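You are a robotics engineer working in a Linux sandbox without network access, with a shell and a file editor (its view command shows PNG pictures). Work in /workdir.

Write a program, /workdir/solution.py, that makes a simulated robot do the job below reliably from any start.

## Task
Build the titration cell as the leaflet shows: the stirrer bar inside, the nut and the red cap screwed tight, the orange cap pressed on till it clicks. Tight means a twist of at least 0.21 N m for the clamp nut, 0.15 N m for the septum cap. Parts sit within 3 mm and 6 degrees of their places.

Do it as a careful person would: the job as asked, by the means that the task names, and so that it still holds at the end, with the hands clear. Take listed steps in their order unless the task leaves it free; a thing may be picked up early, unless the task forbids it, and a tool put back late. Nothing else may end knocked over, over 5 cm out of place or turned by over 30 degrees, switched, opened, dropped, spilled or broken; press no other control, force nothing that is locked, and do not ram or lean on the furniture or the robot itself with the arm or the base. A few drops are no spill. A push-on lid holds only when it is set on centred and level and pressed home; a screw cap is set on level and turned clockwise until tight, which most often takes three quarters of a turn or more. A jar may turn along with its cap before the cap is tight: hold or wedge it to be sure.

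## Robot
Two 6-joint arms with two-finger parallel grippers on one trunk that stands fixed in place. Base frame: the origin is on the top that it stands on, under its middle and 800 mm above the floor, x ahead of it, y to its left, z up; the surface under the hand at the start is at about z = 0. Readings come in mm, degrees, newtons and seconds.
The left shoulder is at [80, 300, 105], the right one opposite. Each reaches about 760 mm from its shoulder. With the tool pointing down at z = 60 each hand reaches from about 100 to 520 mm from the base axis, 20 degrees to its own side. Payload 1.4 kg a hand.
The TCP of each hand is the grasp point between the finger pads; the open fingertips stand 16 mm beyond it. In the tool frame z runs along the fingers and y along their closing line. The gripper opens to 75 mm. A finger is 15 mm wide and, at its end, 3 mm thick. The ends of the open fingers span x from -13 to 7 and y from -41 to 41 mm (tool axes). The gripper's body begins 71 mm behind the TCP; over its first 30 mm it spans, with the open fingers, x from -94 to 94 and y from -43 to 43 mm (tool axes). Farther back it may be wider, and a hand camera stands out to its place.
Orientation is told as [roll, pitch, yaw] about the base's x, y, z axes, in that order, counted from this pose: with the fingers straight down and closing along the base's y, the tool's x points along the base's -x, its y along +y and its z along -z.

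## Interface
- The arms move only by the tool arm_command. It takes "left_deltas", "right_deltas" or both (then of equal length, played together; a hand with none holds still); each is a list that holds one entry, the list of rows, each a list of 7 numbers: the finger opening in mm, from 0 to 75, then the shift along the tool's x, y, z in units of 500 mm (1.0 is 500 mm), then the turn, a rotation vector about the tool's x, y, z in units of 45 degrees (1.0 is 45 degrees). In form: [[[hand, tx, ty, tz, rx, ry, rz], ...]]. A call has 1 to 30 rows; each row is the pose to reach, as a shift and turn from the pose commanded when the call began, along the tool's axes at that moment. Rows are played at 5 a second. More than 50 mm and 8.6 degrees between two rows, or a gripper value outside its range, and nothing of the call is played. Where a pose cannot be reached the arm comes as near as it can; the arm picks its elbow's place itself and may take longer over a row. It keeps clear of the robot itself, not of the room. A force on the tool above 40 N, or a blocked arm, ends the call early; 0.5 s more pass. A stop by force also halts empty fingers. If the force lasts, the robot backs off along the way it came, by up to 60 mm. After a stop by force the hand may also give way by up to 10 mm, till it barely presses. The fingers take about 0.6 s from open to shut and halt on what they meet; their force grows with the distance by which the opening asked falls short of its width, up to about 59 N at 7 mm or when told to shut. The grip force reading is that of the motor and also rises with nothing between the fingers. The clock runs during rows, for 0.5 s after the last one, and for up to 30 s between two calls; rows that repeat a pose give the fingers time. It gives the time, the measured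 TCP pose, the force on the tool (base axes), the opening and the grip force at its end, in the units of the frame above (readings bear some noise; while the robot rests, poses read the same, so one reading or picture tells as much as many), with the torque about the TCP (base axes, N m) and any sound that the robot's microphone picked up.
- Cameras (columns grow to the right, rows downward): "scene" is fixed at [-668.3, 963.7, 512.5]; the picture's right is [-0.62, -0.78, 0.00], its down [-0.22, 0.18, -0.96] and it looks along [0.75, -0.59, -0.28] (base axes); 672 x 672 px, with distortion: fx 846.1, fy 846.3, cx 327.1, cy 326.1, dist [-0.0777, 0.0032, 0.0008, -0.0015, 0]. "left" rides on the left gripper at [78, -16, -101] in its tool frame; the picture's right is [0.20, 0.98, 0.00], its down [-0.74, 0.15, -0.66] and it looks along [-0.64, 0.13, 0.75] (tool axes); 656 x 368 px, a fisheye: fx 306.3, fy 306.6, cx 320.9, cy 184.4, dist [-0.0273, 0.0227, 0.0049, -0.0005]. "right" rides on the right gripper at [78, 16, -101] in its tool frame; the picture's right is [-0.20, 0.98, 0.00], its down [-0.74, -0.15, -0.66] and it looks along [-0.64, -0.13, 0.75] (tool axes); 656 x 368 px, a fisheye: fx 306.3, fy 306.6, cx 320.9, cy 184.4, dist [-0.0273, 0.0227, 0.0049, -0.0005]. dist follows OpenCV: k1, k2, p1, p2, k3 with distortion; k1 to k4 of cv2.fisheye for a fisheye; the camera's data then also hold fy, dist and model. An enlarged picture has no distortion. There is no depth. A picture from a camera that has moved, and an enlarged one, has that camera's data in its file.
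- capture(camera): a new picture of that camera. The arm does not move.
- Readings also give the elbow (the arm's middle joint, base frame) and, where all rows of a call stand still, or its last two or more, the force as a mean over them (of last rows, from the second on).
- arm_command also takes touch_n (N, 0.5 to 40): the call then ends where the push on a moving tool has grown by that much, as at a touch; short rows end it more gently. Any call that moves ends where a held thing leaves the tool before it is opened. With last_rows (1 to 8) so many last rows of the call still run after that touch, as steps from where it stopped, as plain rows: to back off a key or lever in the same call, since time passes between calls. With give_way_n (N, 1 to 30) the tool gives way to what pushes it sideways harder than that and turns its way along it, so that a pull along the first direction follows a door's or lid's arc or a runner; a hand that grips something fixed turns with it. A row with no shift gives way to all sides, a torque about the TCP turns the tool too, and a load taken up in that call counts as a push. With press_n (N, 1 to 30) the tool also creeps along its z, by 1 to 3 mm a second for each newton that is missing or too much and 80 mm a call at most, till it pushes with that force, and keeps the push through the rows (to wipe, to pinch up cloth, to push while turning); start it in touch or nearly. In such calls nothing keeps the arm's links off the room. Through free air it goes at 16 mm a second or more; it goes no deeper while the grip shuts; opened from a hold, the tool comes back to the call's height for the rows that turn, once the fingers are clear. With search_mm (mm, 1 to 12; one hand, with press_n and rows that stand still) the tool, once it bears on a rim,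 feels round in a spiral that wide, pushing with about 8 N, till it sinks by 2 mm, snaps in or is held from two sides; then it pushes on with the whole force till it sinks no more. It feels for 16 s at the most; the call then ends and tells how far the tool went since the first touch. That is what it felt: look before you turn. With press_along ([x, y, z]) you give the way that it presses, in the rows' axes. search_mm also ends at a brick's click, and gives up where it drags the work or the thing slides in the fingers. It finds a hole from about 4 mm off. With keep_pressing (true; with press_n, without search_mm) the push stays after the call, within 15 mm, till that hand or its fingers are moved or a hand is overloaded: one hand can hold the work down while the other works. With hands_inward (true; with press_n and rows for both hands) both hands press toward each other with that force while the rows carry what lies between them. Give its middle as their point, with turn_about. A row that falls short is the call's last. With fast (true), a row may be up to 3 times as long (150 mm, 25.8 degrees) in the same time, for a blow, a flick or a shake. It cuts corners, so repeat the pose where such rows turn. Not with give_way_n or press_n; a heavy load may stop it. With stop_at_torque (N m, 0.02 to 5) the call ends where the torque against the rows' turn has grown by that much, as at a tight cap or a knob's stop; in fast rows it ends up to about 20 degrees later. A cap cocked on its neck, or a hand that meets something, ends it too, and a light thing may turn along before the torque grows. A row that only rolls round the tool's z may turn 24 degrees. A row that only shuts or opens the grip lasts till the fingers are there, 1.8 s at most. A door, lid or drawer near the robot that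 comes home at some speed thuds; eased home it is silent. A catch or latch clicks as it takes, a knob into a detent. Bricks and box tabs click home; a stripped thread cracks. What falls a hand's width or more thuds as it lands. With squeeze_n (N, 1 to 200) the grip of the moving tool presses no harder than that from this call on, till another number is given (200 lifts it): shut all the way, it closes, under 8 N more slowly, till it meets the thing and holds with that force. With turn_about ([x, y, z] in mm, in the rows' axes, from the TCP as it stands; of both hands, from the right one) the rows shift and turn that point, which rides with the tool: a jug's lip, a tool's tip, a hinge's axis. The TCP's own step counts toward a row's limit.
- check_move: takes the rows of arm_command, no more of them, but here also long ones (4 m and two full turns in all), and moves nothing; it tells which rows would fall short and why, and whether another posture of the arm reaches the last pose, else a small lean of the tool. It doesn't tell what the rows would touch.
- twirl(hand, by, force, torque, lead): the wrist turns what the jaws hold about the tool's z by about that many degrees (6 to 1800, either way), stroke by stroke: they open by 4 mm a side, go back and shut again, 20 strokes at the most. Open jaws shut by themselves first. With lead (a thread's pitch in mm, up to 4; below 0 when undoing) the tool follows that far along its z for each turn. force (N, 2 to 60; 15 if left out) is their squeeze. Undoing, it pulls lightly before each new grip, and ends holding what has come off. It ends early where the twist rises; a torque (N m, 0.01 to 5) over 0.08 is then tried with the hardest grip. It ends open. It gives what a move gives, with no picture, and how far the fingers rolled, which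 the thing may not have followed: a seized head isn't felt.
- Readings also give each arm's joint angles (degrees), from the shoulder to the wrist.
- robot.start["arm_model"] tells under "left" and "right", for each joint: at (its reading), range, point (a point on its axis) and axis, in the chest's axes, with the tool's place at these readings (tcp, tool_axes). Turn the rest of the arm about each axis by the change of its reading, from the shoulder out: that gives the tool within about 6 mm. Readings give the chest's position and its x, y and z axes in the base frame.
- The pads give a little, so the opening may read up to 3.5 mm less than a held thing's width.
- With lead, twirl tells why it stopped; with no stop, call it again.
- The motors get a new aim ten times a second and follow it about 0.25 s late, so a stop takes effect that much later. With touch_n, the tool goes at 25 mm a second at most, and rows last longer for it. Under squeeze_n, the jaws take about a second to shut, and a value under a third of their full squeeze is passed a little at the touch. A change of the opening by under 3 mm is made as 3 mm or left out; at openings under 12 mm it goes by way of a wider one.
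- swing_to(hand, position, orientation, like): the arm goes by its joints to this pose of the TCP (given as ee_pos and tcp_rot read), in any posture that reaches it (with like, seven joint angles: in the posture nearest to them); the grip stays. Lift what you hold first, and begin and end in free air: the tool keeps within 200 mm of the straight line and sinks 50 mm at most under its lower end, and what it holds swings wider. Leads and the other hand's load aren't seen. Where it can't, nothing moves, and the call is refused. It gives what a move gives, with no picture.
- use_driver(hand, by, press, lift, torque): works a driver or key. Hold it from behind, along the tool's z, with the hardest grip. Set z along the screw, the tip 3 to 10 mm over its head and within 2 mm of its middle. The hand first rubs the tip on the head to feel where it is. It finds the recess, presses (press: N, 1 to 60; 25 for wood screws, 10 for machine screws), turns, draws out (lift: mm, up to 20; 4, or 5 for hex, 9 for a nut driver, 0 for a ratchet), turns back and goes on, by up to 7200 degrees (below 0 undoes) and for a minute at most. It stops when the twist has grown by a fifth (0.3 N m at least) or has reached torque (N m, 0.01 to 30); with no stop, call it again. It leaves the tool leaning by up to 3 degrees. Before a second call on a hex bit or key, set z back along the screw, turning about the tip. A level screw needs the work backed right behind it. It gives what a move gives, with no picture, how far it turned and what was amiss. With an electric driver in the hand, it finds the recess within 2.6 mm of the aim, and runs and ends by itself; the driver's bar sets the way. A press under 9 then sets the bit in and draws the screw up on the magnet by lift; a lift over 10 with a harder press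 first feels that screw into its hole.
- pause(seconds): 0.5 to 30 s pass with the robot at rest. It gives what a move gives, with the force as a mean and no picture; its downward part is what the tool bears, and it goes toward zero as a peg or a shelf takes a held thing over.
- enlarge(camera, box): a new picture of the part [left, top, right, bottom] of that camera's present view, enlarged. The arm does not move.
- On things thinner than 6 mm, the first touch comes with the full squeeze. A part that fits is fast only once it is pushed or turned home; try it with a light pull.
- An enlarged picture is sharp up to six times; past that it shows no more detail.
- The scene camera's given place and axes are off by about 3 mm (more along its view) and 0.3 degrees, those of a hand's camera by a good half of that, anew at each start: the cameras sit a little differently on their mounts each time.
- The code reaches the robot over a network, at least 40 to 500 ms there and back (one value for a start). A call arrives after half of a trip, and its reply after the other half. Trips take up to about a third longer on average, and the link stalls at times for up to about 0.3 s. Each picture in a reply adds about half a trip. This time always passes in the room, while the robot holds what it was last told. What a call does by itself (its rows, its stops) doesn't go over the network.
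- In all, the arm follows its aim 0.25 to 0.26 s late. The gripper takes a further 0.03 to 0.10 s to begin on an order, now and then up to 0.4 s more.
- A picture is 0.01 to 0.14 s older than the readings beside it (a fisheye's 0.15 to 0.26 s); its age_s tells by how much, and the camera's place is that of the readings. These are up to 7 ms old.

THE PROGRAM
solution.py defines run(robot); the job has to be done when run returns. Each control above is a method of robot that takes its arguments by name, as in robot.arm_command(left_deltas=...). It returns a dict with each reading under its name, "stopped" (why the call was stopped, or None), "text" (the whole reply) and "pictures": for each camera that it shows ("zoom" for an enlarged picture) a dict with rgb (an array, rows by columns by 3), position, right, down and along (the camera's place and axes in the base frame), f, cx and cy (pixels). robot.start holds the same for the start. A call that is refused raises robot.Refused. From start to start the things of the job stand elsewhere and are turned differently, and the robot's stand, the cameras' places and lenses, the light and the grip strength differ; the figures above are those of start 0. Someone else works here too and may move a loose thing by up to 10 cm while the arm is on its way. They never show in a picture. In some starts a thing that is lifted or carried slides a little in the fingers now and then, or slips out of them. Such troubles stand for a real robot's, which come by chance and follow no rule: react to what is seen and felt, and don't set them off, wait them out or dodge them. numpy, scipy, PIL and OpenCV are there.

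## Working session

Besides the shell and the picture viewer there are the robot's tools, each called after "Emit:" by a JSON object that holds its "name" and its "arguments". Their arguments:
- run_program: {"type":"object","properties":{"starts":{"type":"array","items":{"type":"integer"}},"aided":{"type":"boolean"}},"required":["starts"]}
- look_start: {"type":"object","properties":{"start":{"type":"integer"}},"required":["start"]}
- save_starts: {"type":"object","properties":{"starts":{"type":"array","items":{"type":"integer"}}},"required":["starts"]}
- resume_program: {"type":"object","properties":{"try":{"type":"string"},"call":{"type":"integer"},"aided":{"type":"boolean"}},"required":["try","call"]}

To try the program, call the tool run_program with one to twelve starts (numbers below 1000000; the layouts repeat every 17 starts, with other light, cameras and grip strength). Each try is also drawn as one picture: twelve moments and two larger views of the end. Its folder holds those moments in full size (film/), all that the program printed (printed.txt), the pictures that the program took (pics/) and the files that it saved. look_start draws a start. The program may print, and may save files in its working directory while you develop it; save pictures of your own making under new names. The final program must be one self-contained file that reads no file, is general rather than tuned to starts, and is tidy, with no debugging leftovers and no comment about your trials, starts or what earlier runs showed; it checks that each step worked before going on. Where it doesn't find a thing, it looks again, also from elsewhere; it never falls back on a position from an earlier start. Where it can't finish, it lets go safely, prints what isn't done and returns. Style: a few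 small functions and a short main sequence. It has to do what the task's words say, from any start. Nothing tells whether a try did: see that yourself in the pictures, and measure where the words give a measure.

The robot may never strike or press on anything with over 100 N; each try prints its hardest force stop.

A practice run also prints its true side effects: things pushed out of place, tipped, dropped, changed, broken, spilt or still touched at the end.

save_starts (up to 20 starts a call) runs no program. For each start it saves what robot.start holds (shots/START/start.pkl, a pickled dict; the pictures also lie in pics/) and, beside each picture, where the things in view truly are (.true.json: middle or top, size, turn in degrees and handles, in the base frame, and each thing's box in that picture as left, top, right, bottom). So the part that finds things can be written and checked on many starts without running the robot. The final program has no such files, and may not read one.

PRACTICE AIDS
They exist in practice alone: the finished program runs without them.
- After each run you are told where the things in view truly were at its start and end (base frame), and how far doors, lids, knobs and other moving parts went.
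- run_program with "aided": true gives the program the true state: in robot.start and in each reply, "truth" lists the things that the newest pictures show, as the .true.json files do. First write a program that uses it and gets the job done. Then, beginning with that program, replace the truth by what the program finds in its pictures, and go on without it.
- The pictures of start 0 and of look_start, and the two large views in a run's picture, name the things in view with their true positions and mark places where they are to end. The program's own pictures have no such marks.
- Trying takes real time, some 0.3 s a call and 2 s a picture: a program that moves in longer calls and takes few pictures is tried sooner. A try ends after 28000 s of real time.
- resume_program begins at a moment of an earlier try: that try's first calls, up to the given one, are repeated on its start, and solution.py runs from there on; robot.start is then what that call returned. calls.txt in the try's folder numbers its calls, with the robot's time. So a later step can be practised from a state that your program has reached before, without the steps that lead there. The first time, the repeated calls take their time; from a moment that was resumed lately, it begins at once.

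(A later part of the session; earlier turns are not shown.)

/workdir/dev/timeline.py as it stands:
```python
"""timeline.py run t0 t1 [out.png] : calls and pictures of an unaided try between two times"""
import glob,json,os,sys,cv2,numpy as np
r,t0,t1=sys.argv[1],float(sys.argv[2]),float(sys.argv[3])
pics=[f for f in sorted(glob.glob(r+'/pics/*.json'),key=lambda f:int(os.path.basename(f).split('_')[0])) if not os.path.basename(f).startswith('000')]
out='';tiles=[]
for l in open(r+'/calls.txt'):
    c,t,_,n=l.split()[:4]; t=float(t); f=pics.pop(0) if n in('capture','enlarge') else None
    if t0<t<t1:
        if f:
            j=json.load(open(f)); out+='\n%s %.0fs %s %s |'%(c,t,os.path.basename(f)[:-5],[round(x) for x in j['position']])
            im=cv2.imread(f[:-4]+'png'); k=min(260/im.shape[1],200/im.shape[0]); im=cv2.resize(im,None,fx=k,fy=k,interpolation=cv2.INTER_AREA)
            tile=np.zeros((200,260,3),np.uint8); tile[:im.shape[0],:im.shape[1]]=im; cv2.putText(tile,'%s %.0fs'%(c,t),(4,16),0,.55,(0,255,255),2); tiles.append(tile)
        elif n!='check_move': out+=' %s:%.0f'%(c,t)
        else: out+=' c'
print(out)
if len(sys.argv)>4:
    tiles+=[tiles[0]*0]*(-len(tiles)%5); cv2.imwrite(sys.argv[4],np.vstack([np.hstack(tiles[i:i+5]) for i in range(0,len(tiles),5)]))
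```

View /tmp/ends.png

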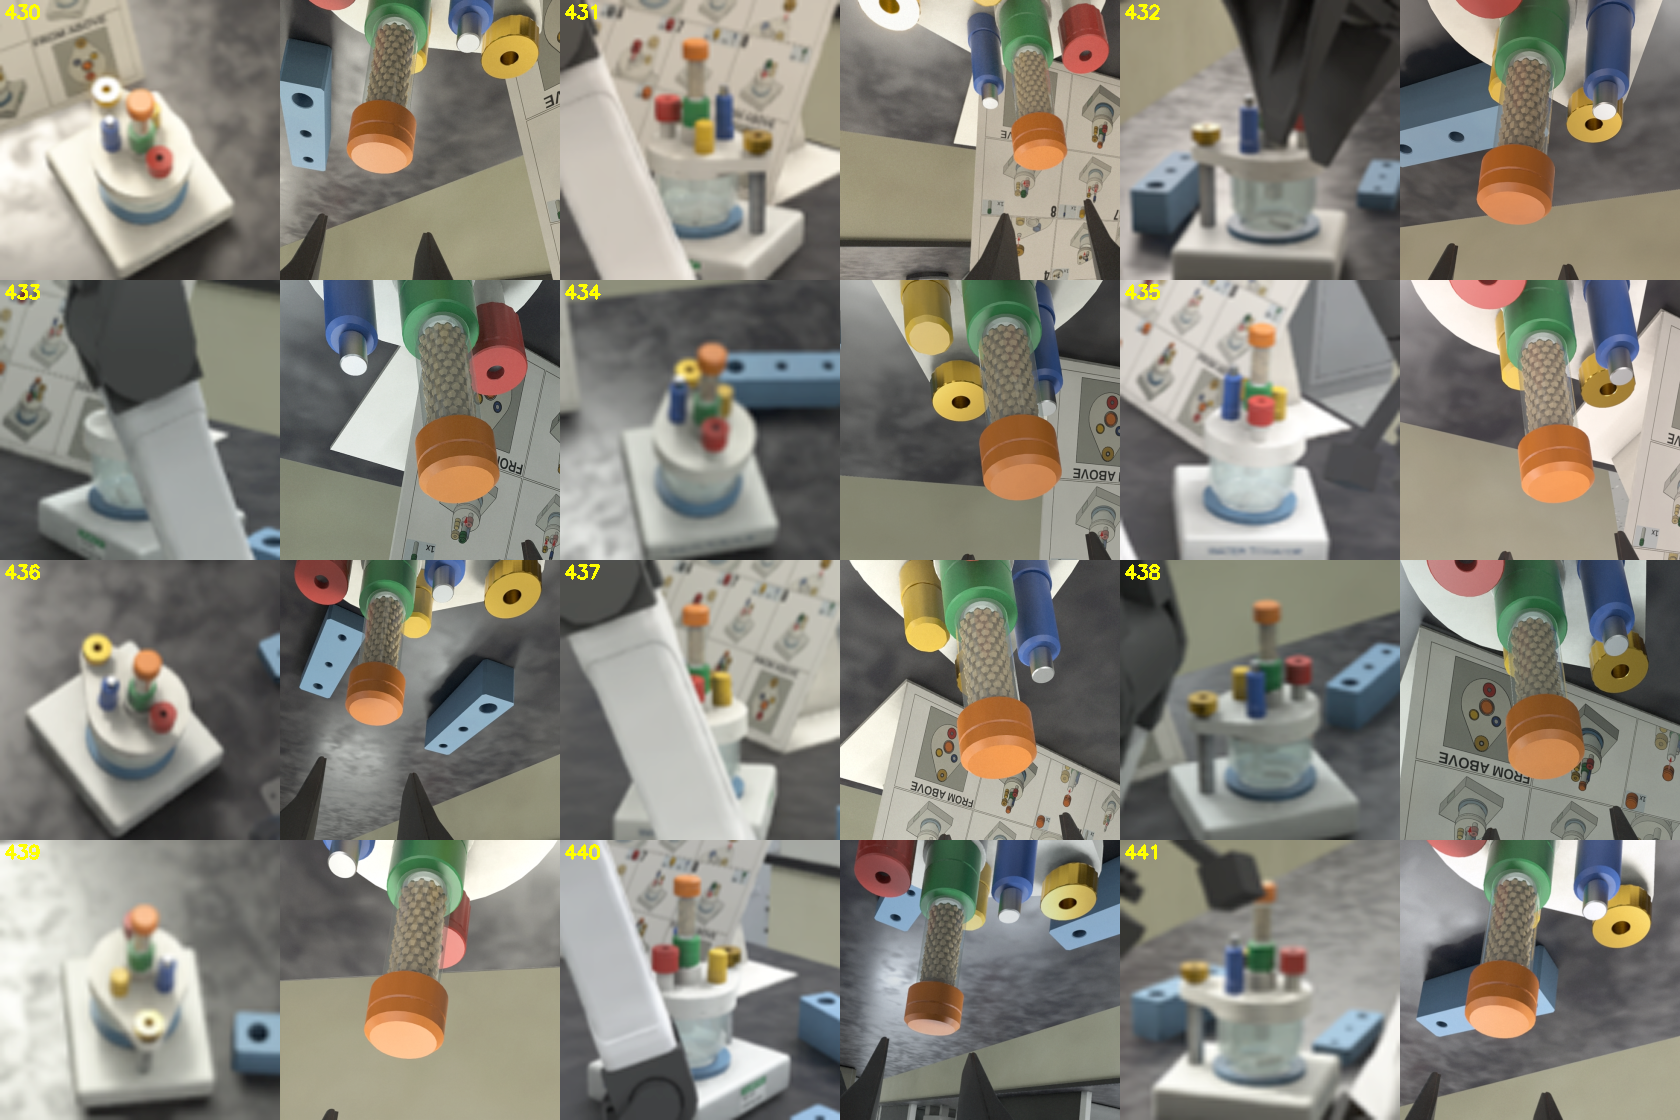

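View /workdir/runs/037_start433/film.png

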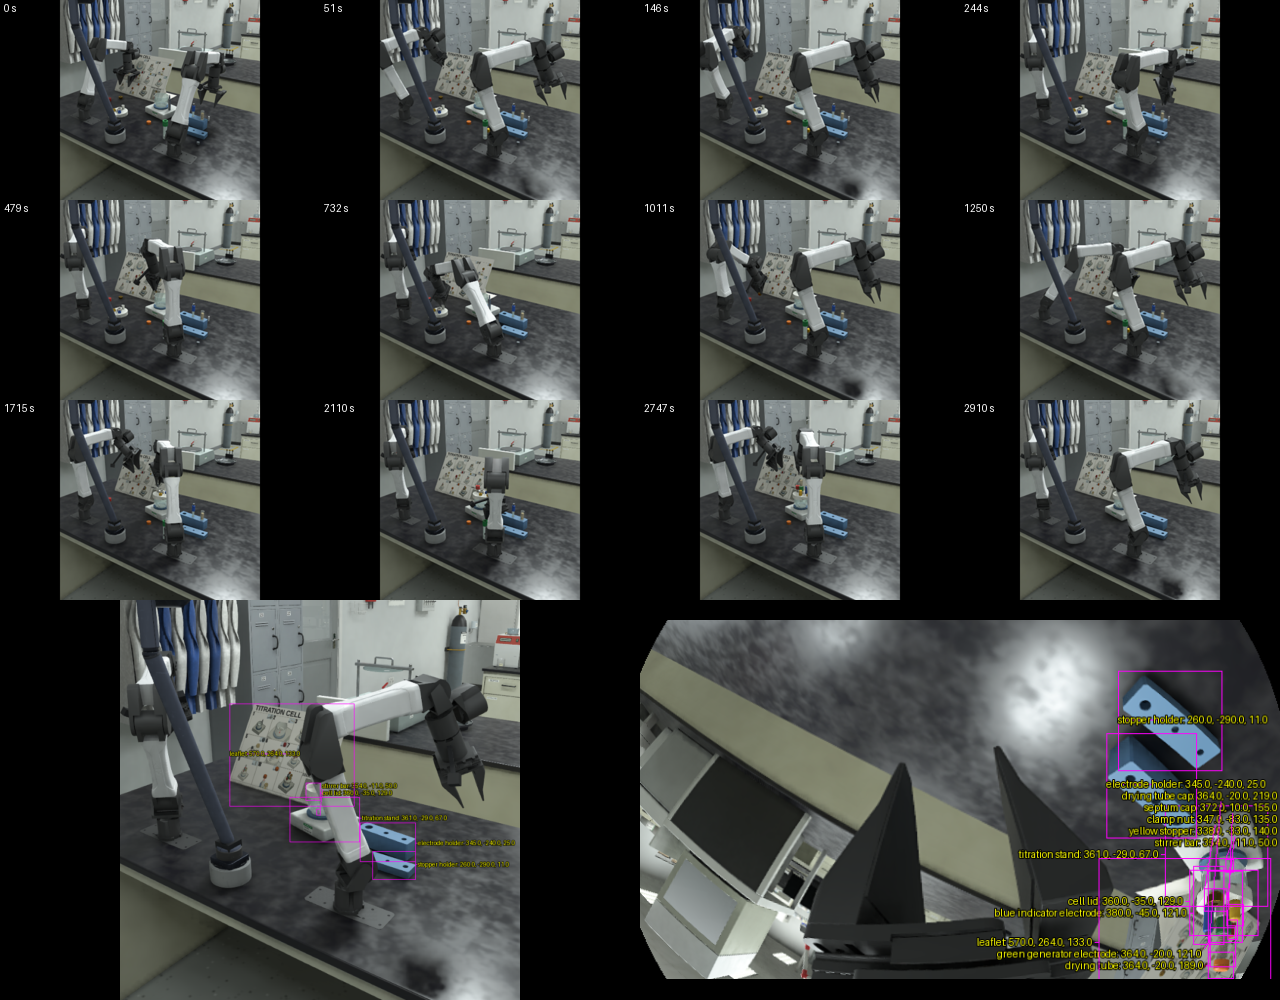

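```bash
cd /workdir; cmp solution.py dev/final_v3.py
```

```text
(no output)
```

Emit:
{"name": "run_program", "arguments": {"starts": [442,443,444,445,446]}}

```text
start 442: the program ran to its end; ended at 2693 s after 1234 calls; force stops 0; side effects: none; picture: runs/038_start442/film.png
truly, at the start (base frame, mm): titration stand middle [320.0, 26.0, 67.0], turned 175.0 degrees; cell lid middle [239.0, 266.0, 24.0], turned 118.0 degrees; stirrer bar middle [191.0, 136.0, 15.0], turned -168.0 degrees; septum middle [388.0, -332.0, 8.0], turned -74.0 degrees; yellow stopper middle [517.0, -110.0, 16.0], turned -107.0 degrees; blue indicator electrode middle [352.0, -202.0, 65.0], turned -87.0 degrees; green generator electrode middle [468.0, 102.0, 49.0], turned -169.0 degrees; drying tube middle [355.0, -258.0, 69.0], turned -87.0 degrees; clamp nut middle [182.0, 448.0, 9.0], turned 175.0 degrees; septum cap middle [315.0, 411.0, 11.0], turned 129.0 degrees; drying tube cap middle [196.0, -39.0, 8.0], turned -54.0 degrees; electrode holder middle [352.0, -202.0, 25.0], turned -87.0 degrees; leaflet middle [565.0, 360.0, 133.0], turned -86.0 degrees; stopper holder middle [260.0, -190.0, 11.0], turned -90.0 degrees
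truly, at the end (base frame, mm): titration stand middle [320.0, 26.0, 67.0], turned 175.0 degrees; cell lid middle [320.0, 20.0, 129.0], turned 175.0 degrees; stirrer bar middle [321.0, 44.0, 50.0], turned -137.0 degrees; septum middle [324.0, 67.0, 154.0], turned -48.0 degrees; yellow stopper middle [297.0, 19.0, 140.0], turned -82.0 degrees; blue indicator electrode middle [341.0, 14.0, 121.0], turned -60.0 degrees; green generator electrode middle [321.0, 37.0, 121.0], turned 166.0 degrees; drying tube middle [322.0, 36.0, 189.0], turned -42.0 degrees; clamp nut middle [315.0, -30.0, 135.0], turned -7.0 degrees; septum cap middle [324.0, 67.0, 155.0], turned 58.0 degrees; drying tube cap middle [322.0, 36.0, 219.0], turned -33.0 degrees; electrode holder middle [352.0, -202.0, 25.0], turned -87.0 degrees; stopper holder middle [260.0, -190.0, 11.0], turned -90.0 degrees; leaflet middle [565.0, 360.0, 133.0], turned -86.0 degrees
in place: stirrer bar
in place: lid
tight: clamp nut, 0.40 N m
in place: clamp nut
in place: septum
tight: red cap, 0.43 N m
in place: red cap
in place: yellow stopper
in place: blue electrode
in place: green electrode
in place: drying tube
clicked: orange cap
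in place: orange cap

start 443: the program ran to its end; ended at 2409 s after 1158 calls; force stops 0; side effects: none; picture: runs/038_start443/film.png
truly, at the start (base frame, mm): titration stand middle [173.0, -11.0, 67.0], turned 117.0 degrees; cell lid middle [331.0, 177.0, 24.0], turned -115.0 degrees; stirrer bar middle [301.0, -155.0, 15.0], turned -35.0 degrees; septum middle [438.0, -400.0, 8.0], turned -64.0 degrees; yellow stopper middle [545.0, -362.0, 16.0], turned -105.0 degrees; blue indicator electrode middle [391.0, -239.0, 65.0], turned -75.0 degrees; green generator electrode middle [519.0, -276.0, 49.0], turned 161.0 degrees; drying tube middle [406.0, -293.0, 69.0], turned -75.0 degrees; clamp nut middle [449.0, 243.0, 9.0], turned -92.0 degrees; septum cap middle [280.0, 390.0, 11.0], turned 50.0 degrees; drying tube cap middle [291.0, 294.0, 8.0], turned -4.0 degrees; electrode holder middle [391.0, -239.0, 25.0], turned -75.0 degrees; stopper holder middle [260.0, -290.0, 11.0], turned -90.0 degrees; leaflet middle [583.0, 218.0, 133.0], turned -90.0 degrees
truly, at the end (base frame, mm): titration stand middle [173.0, -10.0, 67.0], turned 117.0 degrees; cell lid middle [167.0, -13.0, 129.0], turned 117.0 degrees; septum middle [209.0, 9.0, 154.0], turned -3.0 degrees; yellow stopper middle [154.0, 5.0, 140.0], turned -115.0 degrees; blue indicator electrode middle [174.0, -34.0, 121.0], turned -15.0 degrees; green generator electrode middle [181.0, -5.0, 121.0], turned -149.0 degrees; drying tube middle [181.0, -5.0, 189.0], turned -8.0 degrees; clamp nut middle [123.0, -36.0, 135.0], turned -168.0 degrees; septum cap middle [209.0, 9.0, 155.0], turned -49.0 degrees; drying tube cap middle [181.0, -5.0, 219.0], turned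 -104.0 degrees; stopper holder middle [260.0, -290.0, 11.0], turned -90.0 degrees; electrode holder middle [391.0, -239.0, 25.0], turned -75.0 degrees
in place: stirrer bar
in place: lid
tight: clamp nut, 0.40 N m
in place: clamp nut
in place: septum
tight: red cap, 0.34 N m
in place: red cap
in place: yellow stopper
in place: blue electrode
in place: green electrode
in place: drying tube
clicked: orange cap
in place: orange cap

start 444: the program ran to its end; ended at 2324 s after 910 calls; force stops 0; side effects: kf septum on the floor; picture: runs/038_start444/film.png
truly, at the start (base frame, mm): titration stand middle [340.0, 150.0, 67.0], turned -90.0 degrees; cell lid middle [287.0, 553.0, 24.0], turned -121.0 degrees; stirrer bar middle [447.0, 149.0, 15.0], turned -32.0 degrees; septum middle [434.0, -2.0, 8.0], turned 132.0 degrees; yellow stopper middle [453.0, -150.0, 16.0], turned -166.0 degrees; blue indicator electrode middle [381.0, -110.0, 65.0], turned -91.0 degrees; green generator electrode middle [129.0, -179.0, 49.0], turned -71.0 degrees; drying tube middle [380.0, -166.0, 69.0], turned -91.0 degrees; clamp nut middle [222.0, 217.0, 9.0], turned -77.0 degrees; septum cap middle [263.0, 299.0, 11.0], turned -78.0 degrees; drying tube cap middle [375.0, 41.0, 8.0], turned -56.0 degrees; electrode holder middle [381.0, -110.0, 25.0], turned -91.0 degrees; leaflet middle [563.0, 464.0, 133.0], turned -85.0 degrees; stopper holder middle [260.0, -90.0, 11.0], turned -90.0 degrees
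truly, at the end (base frame, mm): titration stand middle [340.0, 150.0, 67.0], turned -90.0 degrees; cell lid middle [347.0, 150.0, 129.0], turned -90.0 degrees; stirrer bar middle [321.0, 154.0, 50.0], turned -120.0 degrees; yellow stopper middle [453.0, -150.0, 16.0], turned -166.0 degrees; blue indicator electrode middle [381.0, -110.0, 65.0], turned -91.0 degrees; green generator electrode middle [129.0, -179.0, 49.0], turned -71.0 degrees; drying tube middle [380.0, -166.0, 69.0], turned -91.0 degrees; clamp nut middle [396.0, 150.0, 135.0], turned -24.0 degrees; septum cap middle [263.0, 299.0, 11.0], turned -78.0 degrees; drying tube cap middle [375.0, 41.0, 8.0], turned -56.0 degrees; leaflet middle [563.0, 464.0, 133.0], turned -85.0 degrees
in place: stirrer bar
in place: lid
tight: clamp nut, 0.42 N m
in place: clamp nut
the septum slipped out of the fingers
the septum is lost; not done: septum, red cap, yellow stopper, blue electrode, green electrode, drying tube, orange cap

start 445: the program ran to its end; ended at 2266 s after 1114 calls; force stops 0; side effects: kf septum is still touched; picture: runs/038_start445/film.png
truly, at the start (base frame, mm): titration stand middle [413.0, -133.0, 67.0], turned 46.0 degrees; cell lid middle [164.0, -134.0, 24.0], turned 110.0 degrees; stirrer bar middle [174.0, -418.0, 15.0], turned -109.0 degrees; septum middle [170.0, -309.0, 8.0], turned 16.0 degrees; yellow stopper middle [262.0, -258.0, 16.0], turned 120.0 degrees; blue indicator electrode middle [355.0, -371.0, 65.0], turned -105.0 degrees; green generator electrode middle [362.0, 50.0, 49.0], turned 25.0 degrees; drying tube middle [340.0, -425.0, 69.0], turned -105.0 degrees; clamp nut middle [-1.0, 147.0, 9.0], turned -30.0 degrees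; septum cap middle [296.0, 45.0, 11.0], turned -119.0 degrees; drying tube cap middle [265.0, 229.0, 8.0], turned 47.0 degrees; leaflet middle [516.0, 239.0, 133.0], turned -88.0 degrees; electrode holder middle [355.0, -371.0, 25.0], turned -105.0 degrees; stopper holder middle [210.0, -340.0, 11.0], turned -90.0 degrees
truly, at the end (base frame, mm): titration stand middle [413.0, -133.0, 67.0], turned 46.0 degrees; cell lid middle [408.0, -128.0, 129.0], turned 46.0 degrees; septum middle [238.0, 493.0, 233.0], turned 71.0 degrees; yellow stopper middle [262.0, -258.0, 16.0], turned 120.0 degrees; blue indicator electrode middle [355.0, -371.0, 65.0], turned -105.0 degrees; drying tube middle [340.0, -425.0, 69.0], turned -105.0 degrees; clamp nut middle [372.0, -94.0, 135.0], turned -11.0 degrees; septum cap middle [296.0, 45.0, 11.0], turned -119.0 degrees; drying tube cap middle [265.0, 229.0, 8.0], turned 47.0 degrees; stopper holder middle [210.0, -340.0, 11.0], turned -90.0 degrees; leaflet middle [516.0, 239.0, 133.0], turned -88.0 degrees
in place: stirrer bar
in place: lid
tight: clamp nut, 0.40 N m
in place: clamp nut
the septum does not go in
the septum cannot be set down
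the septum cannot be set down
the septum cannot be set down
the septum cannot be set down
the septum cannot be set down
the septum could not be put in place; not done: septum, red cap, yellow stopper, blue electrode, green electrode, drying tube, orange cap
the septum cannot be set down; the hands may not be clear

start 446: the program ran to its end; ended at 2764 s after 1249 calls; force stops 0; side effects: none; picture: runs/038_start446/film.png
truly, at the start (base frame, mm): titration stand middle [304.0, 15.0, 67.0], turned 10.0 degrees; cell lid middle [376.0, 271.0, 24.0], turned -25.0 degrees; stirrer bar middle [194.0, -146.0, 15.0], turned -71.0 degrees; septum middle [301.0, -192.0, 8.0], turned 99.0 degrees; yellow stopper middle [188.0, -255.0, 9.0], turned 95.0 degrees; blue indicator electrode middle [367.0, -204.0, 65.0], turned -83.0 degrees; green generator electrode middle [507.0, -133.0, 49.0], turned 115.0 degrees; drying tube middle [374.0, -260.0, 69.0], turned -83.0 degrees; clamp nut middle [183.0, 175.0, 9.0], turned -96.0 degrees; septum cap middle [299.0, 152.0, 11.0], turned -164.0 degrees; drying tube cap middle [128.0, -45.0, 8.0], turned 93.0 degrees; electrode holder middle [367.0, -204.0, 25.0], turned -83.0 degrees; leaflet middle [578.0, 368.0, 133.0], turned -91.0 degrees; stopper holder middle [250.0, -188.0, 11.0], turned -82.0 degrees
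truly, at the end (base frame, mm): titration stand middle [304.0, 15.0, 67.0], turned 10.0 degrees; cell lid middle [303.0, 21.0, 129.0], turned 11.0 degrees; stirrer bar middle [307.0, -4.0, 50.0], turned -38.0 degrees; septum middle [312.0, -25.0, 154.0], turned 62.0 degrees; yellow stopper middle [324.0, 29.0, 140.0], turned -14.0 degrees; blue indicator electrode middle [281.0, 21.0, 121.0], turned -50.0 degrees; green generator electrode middle [306.0, 6.0, 121.0], turned -155.0 degrees; drying tube middle [306.0, 5.0, 189.0], turned -44.0 degrees; clamp nut middle [294.0, 70.0, 135.0], turned 158.0 degrees; septum cap middle [312.0, -25.0, 155.0], turned 175.0 degrees; drying tube cap middle [306.0, 5.0, 219.0], turned 142.0 degrees; stopper holder middle [250.0, -188.0, 11.0], turned -82.0 degrees; electrode holder middle [367.0, -204.0, 25.0], turned -83.0 degrees; leaflet middle [578.0, 368.0, 133.0], turned -91.0 degrees
in place: stirrer bar
in place: lid
tight: clamp nut, 0.43 N m
in place: clamp nut
in place: septum
tight: red cap, 0.36 N m
in place: red cap
in place: yellow stopper
in place: blue electrode
in place: green electrode
in place: drying tube
clicked: orange cap
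in place: orange cap
```

```bash
cd /workdir; ls runs/038_start445/film runs/038_start444/film | tr '\n' ' '; python3 dev/timeline.py runs/038_start445 1380 2300 | cut -c1-170 | tail -75 | head -60
```

```text
runs/038_start444/film: 00_0s.png 01_50s.png 02_105s.png 03_207s.png 04_332s.png 05_539s.png 06_780s.png 07_969s.png 08_1196s.png 09_1559s.png 10_1924s.png 11_2324s.png  runs/038_start445/film: 00_0s.png 01_53s.png 02_121s.png 03_197s.png 04_320s.png 05_500s.png 06_785s.png 07_987s.png 08_1217s.png 09_1504s.png 10_1850s.png 11_2266s.png  553:1380 554:1385
555 1385s 613_zoom [239, -110, 197] | 556:1388 557:1389 558:1391 559:1392 560:1393 561:1396 562:1401 563:1403 564:1408
565 1408s 623_zoom [238, -106, 204] | 566:1411 567:1412 568:1414 569:1416 570:1422 571:1424 572:1428
573 1428s 632_zoom [239, -107, 197] | 574:1432 575:1433 576:1435 577:1441 578:1442 579:1447
580 1447s 639_zoom [240, -107, 196] | 581:1450 582:1452 583:1453 584:1454 585:1456 586:1458 587:1464 588:1465 589:1470
590 1470s 649_zoom [238, -104, 204] | 591:1473 592:1475 593:1476 594:1477 595:1478 596:1481 597:1486 598:1488 599:1493
600 1493s 659_zoom [238, -107, 199] | 601:1496 602:1498 603:1504 604:1506 605:1511
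606 1511s 666_zoom [239, -107, 195] | 607:1514 608:1515 609:1516 610:1518 611:1519 612:1522 613:1527 614:1529 615:1533
616 1534s 676_zoom [240, -107, 201] | 617:1537 618:1538 619:1541 620:1549 621:1551 622:1555
623 1556s 683_zoom [238, -109, 194] | 624:1559 625:1561 626:1567 627:1569 628:1570
629 1571s 689_zoom [259, -41, 191] | 630:1574 631:1576 632:1577 633:1578 634:1580 635:1581 636:1583 637:1584 638:1585 639:1586 640:1588 641:1589 642:1590 643:1591 644:159
671 1623s 732_zoom [297, 6, 227] | 672:1633 c c c c c c c c c c c c c c c c c c c c c c c c c 698:1656 c 700:1665 701:1667 702:1668 703:1669 704:1671 705:1672 706:1673
707 1674s 769_zoom [126, -195, 72] | 708:1676 709:1677
710 1677s 772_zoom [123, -197, 50] | 711:1679 712:1680 713:1682 714:1683 715:1684
716 1684s 778_zoom [122, -196, 33] | 717:1686 718:1687 719:1689 720:1690 721:1691 722:1693 723:1695
724 1696s 786_zoom [124, -194, 61] | c c c c c c c c c c c c c 738:1718 739:1719 c 741:1732 742:1734 743:1736 744:1737 745:1738
746 1739s 808_zoom [344, -344, 259] |
747 1741s 809_zoom [364, -56, 195] | 748:1744 749:1746 750:1747 751:1748 752:1750
753 1750s 815_zoom [344, -344, 260] |
754 1751s 816_zoom [366, -56, 184] | 755:1753 756:1754 757:1756
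758 1756s 820_zoom [345, -344, 260] |
759 1757s 821_zoom [365, -56, 186] | 760:1759 761:1760 762:1762 763:1763 764:1764 765:1766 766:1768 767:1769
768 1769s 831_zoom [345, -344, 260] |
769 1770s 832_zoom [365, -57, 177] | 770:1774 771:1776 772:1778 773:1779
774 1780s 837_zoom [345, -343, 260] |
775 1781s 838_zoom [365, -57, 177] | 776:1785 777:1788 778:1789 779:1791
780 1791s 843_zoom [345, -343, 260] |
781 1792s 844_zoom [365, -57, 177] | c 783:1799 784:1804 785:1805 786:1806 787:1808
788 1808s 851_zoom [363, -58, 177] | 789:1814 790:1816 791:1817 792:1819
793 1819s 856_zoom [364, -57, 177] | 794:1822 795:1824 796:1825 797:1826 798:1828 799:1829
800 1829s 863_zoom [364, -57, 192] | 801:1833 802:1834 803:1836 804:1837 805:1838
806 1838s 869_zoom [365, -57, 190] | 807:1840 808:1842 809:1843 810:1844 811:1846
812 1846s 875_zoom [364, -56, 188] | 813:1848 814:1849 815:1850 816:1852 817:1853 818:1855 819:1857 820:1858
821 1859s 885_zoom [366, -56, 178] | 822:1863 823:1864 824:1866 825:1868
826 1868s 890_zoom [366, -57, 178] | 827:1873 828:1875 829:1876 830:1878
831 1878s 895_zoom [366, -56, 178] | 832:1884 833:1885 834:1887 835:1889
836 1889s 900_zoom [364, -57, 178] | 837:1895 838:1896 839:1898 840:1900
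841 1900s 905_zoom [363, -58, 178] | 842:1903 843:1905 844:1906 845:1907 846:1908 847:1910
848 1910s 912_zoom [363, -57, 194] | 849:1914 850:1915 851:1916 852:1918 853:1919
854 1919s 918_zoom [364, -56, 186] | 855:1921 856:1922 857:1924 858:1925 859:1926
860 1927s 924_zoom [364, -53, 191] | 861:1929 862:1930 863:1931 864:1933 865:1934 866:1936 867:1938 868:1939
869 1939s 933_zoom [366, -56, 178] | 870:1943 871:1945
872 1945s 936_zoom [366, -56, 177] | 873:1950 874:1952 875:1953 876:1955
877 1955s 942_zoom [365, -56, 176] | 878:1961 879:1962 880:1964 881:1966
882 1966s 947_zoom [364, -56, 177] | 883:1972 884:1973 885:1975 886:1976
887 1977s 952_zoom [364, -57, 178] | 888:1980 889:1982 890:1983 891:1984 892:1986 893:1987
894 1987s 959_zoom [363, -55, 193] | 895:1991 896:1992 897:1994
898 1994s 963_zoom [363, -56, 188] |
899 1994s 964_zoom [363, -56, 188] | 900:1996 901:1998 902:1999 903:2000 904:2002 905:2004 906:2006 907:2007
908 2007s 973_zoom [364, -57, 178] | 909:2012 910:2013 911:2015 912:2017
913 2017s 978_zoom [363, -57, 182] | 914:2022 915:2024 916:2026 917:2027
918 2027s 983_zoom [363, -57, 179] | 919:2032 920:2035 921:2037 922:2039
923 2039s 988_zoom [364, -57, 180] | 924:2045 925:2046
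926 2046s 991_zoom [363, -57, 178] | 927:2050 928:2052 c 930:2061 931:2064 932:2066 c c c c c c c c c c c c c c c c c c c c c c c c c 958:2088 c c 961:2096 c 963:2101 c c
```

```bash
cd /workdir && python3 - <<'PY'
import cv2,numpy as np
ids=[769,778,786,809,820,821,831,832,843,844,851,856,863,869,875,890,905,918,924,936,952,964,983,991]
T=[]
for i in ids:
    im=cv2.resize(cv2.imread(f'runs/038_start445/pics/{i}_zoom.png'),(260,260),interpolation=cv2.INTER_AREA); im=np.uint8(255*(im/255)**.7); cv2.putText(im,str(i),(4,16),0,.55,(0,255,255),2); T.append(im)
cv2.imwrite('/tmp/a.png',np.vstack([np.hstack(T[k:k+6]) for k in range(0,24,6)]))
PY
python3 dev/timeline.py runs/038_start445 2046 2300 | cut -c1-700 | sed 's/ c\( c\)\+/ c+/g'
```

```text
 925:2046
926 2046s 991_zoom [363, -57, 178] | 927:2050 928:2052 c 930:2061 931:2064 932:2066 c+ 958:2088 c+ 961:2096 c 963:2101 c+ 989:2123 c+ 992:2130 c 994:2136 c+ 1020:2158 c 1022:2165 c 1024:2170 c+ 1050:2193 c+ 1053:2200 c 1055:2205 c+ 1081:2226 c+ 1084:2233 c 1086:2238 c+ 1112:2260 c+
```

View /tmp/a.png

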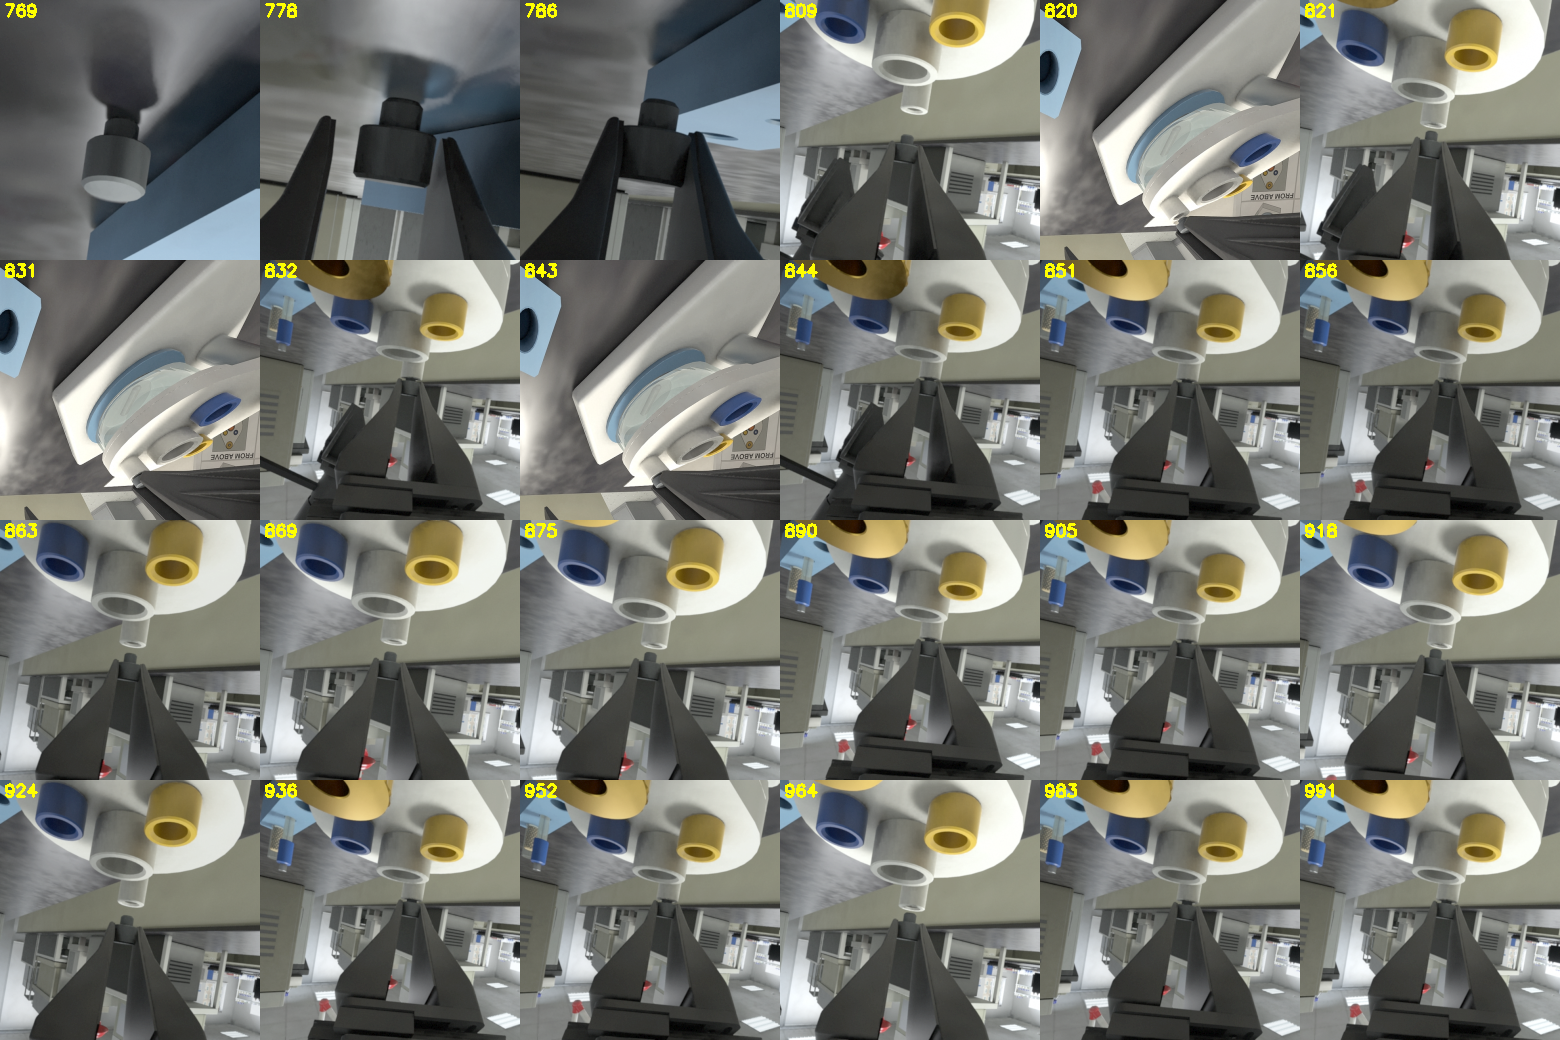

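```bash
cd /workdir && python3 - <<'PY'
import cv2,numpy as np
T=[]
for i,(x,y),h in [(786,(.535,.52),.3),(821,(.51,.52),.12),(832,(.57,.44),.1),(856,(.57,.44),.1),(820,(.53,.83),.12),(843,(.47,.85),.12),(905,(.56,.45),.1),(991,(.57,.45),.1)]:
    im=cv2.imread(f'runs/038_start445/pics/{i}_zoom.png'); n=im.shape[0]
    im=cv2.resize(cv2.getRectSubPix(im,(int(2*h*n),)*2,(x*n,y*n)),(340,340),interpolation=cv2.INTER_CUBIC); im=np.uint8(255*(im/255)**.55); cv2.putText(im,str(i),(4,16),0,.55,(0,255,255),2); T.append(im)
cv2.imwrite('/tmp/a.png',np.vstack([np.hstack(T[k:k+4]) for k in range(0,8,4)]))
PY
python3 dev/timeline.py runs/038_start444 0 2400 > /tmp/tl444.txt; grep -n 'zoom' /tmp/tl444.txt | awk '$2+0>1480' | head -22 | cut -c1-130
```

```text
143:658 1495s 719_zoom [171, -167, 234] | c 660:1506
144:661 1506s 722_zoom [259, -313, 218] | c 663:1512 c 665:1526
146:667 1528s 728_zoom [153, 101, 265] |
147:668 1530s 729_zoom [153, 101, 265] |
148:669 1533s 730_zoom [153, 101, 265] | c 671:1543 c 673:1553
150:675 1555s 736_zoom [327, -375, 210] |
151:676 1557s 737_zoom [327, -375, 210] |
152:677 1559s 738_zoom [328, -375, 210] | c 679:1567 c 681:1581
154:683 1582s 745_zoom [403, 333, 212] |
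155:684 1585s 746_zoom [404, 333, 212] |
156:685 1587s 747_zoom [404, 333, 211] | c 687:1602
158:689 1604s 751_zoom [109, 262, 265] |
159:690 1606s 752_zoom [109, 262, 265] |
160:691 1608s 753_zoom [109, 262, 265] | c 693:1616 c 695:1627
162:697 1630s 759_zoom [392, -303, 222] |
163:698 1632s 760_zoom [392, -303, 222] |
164:699 1634s 761_zoom [392, -303, 222] | c 701:1642 c 703:1654
166:705 1655s 768_zoom [208, 401, 202] |
167:706 1658s 769_zoom [208, 401, 202] |
168:707 1660s 770_zoom [208, 401, 202] | c 709:1676
170:711 1678s 774_zoom [95, 139, 266] |
171:712 1680s 775_zoom [95, 139, 266] |
```

View /tmp/a.png

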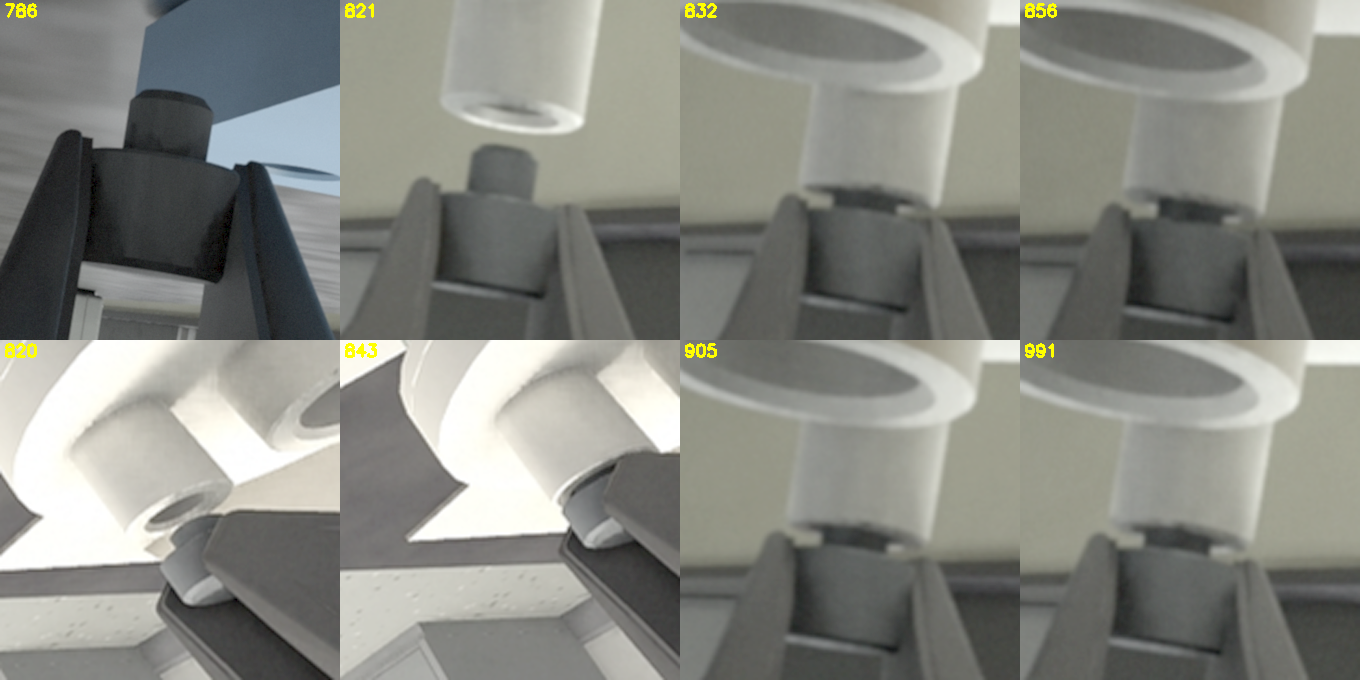

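```bash
cd /workdir
grep -n 'zoom\|_left\|_right' /tmp/tl444.txt | awk '$2+0>1290 && $2+0<1500' | cut -c1-150 | sed 's/ c\( c\)\+/ c+/g' | tail -18; python3 dev/timeline.py runs/038_start444 1335 1480 /tmp/a.png > /dev/null
```

```text
133:554 1294s 612_zoom [308, 91, 226] | 555:1297 556:1299 557:1306 558:1307 559:1313
134:560 1313s 618_zoom [309, 92, 225] | 561:1316 562:1317 563:1318 564:1319 565:1320 566:1323 567:1330 568:1331 569:1335
135:570 1335s 629_zoom [293, 171, 222] | 571:1337 572:1338 573:1340 574:1341 575:1342 576:1344 577:1345 578:1346 579:1348 580:1348 581:1350 582:1350 5
136:608 1377s 667_zoom [305, 215, 259] | 609:1387 c 611:1394
137:612 1394s 671_zoom [123, -494, 320] | 613:1396 614:1398 615:1399 616:1400 617:1401
138:618 1401s 677_zoom [323, 31, 128] | 619:1404 620:1405 621:1406 622:1407 623:1408
139:624 1408s 684_zoom [324, 30, 105] | 625:1410 626:1411 627:1412 628:1414 629:1415
140:630 1415s 690_zoom [324, 30, 88] | 631:1416 632:1417 633:1418 634:1420 635:1421 636:1422 637:1425
141:638 1425s 698_zoom [324, 29, 122] | c 640:1435 641:1436 c 643:1441 644:1442 c 646:1450 647:1452 c 649:1460 650:1461 c 652:1475
142:653 1475s 713_zoom [84, 92, 203] | c 655:1486 c 657:1495
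143:658 1495s 719_zoom [171, -167, 234] | c 660:1506
```

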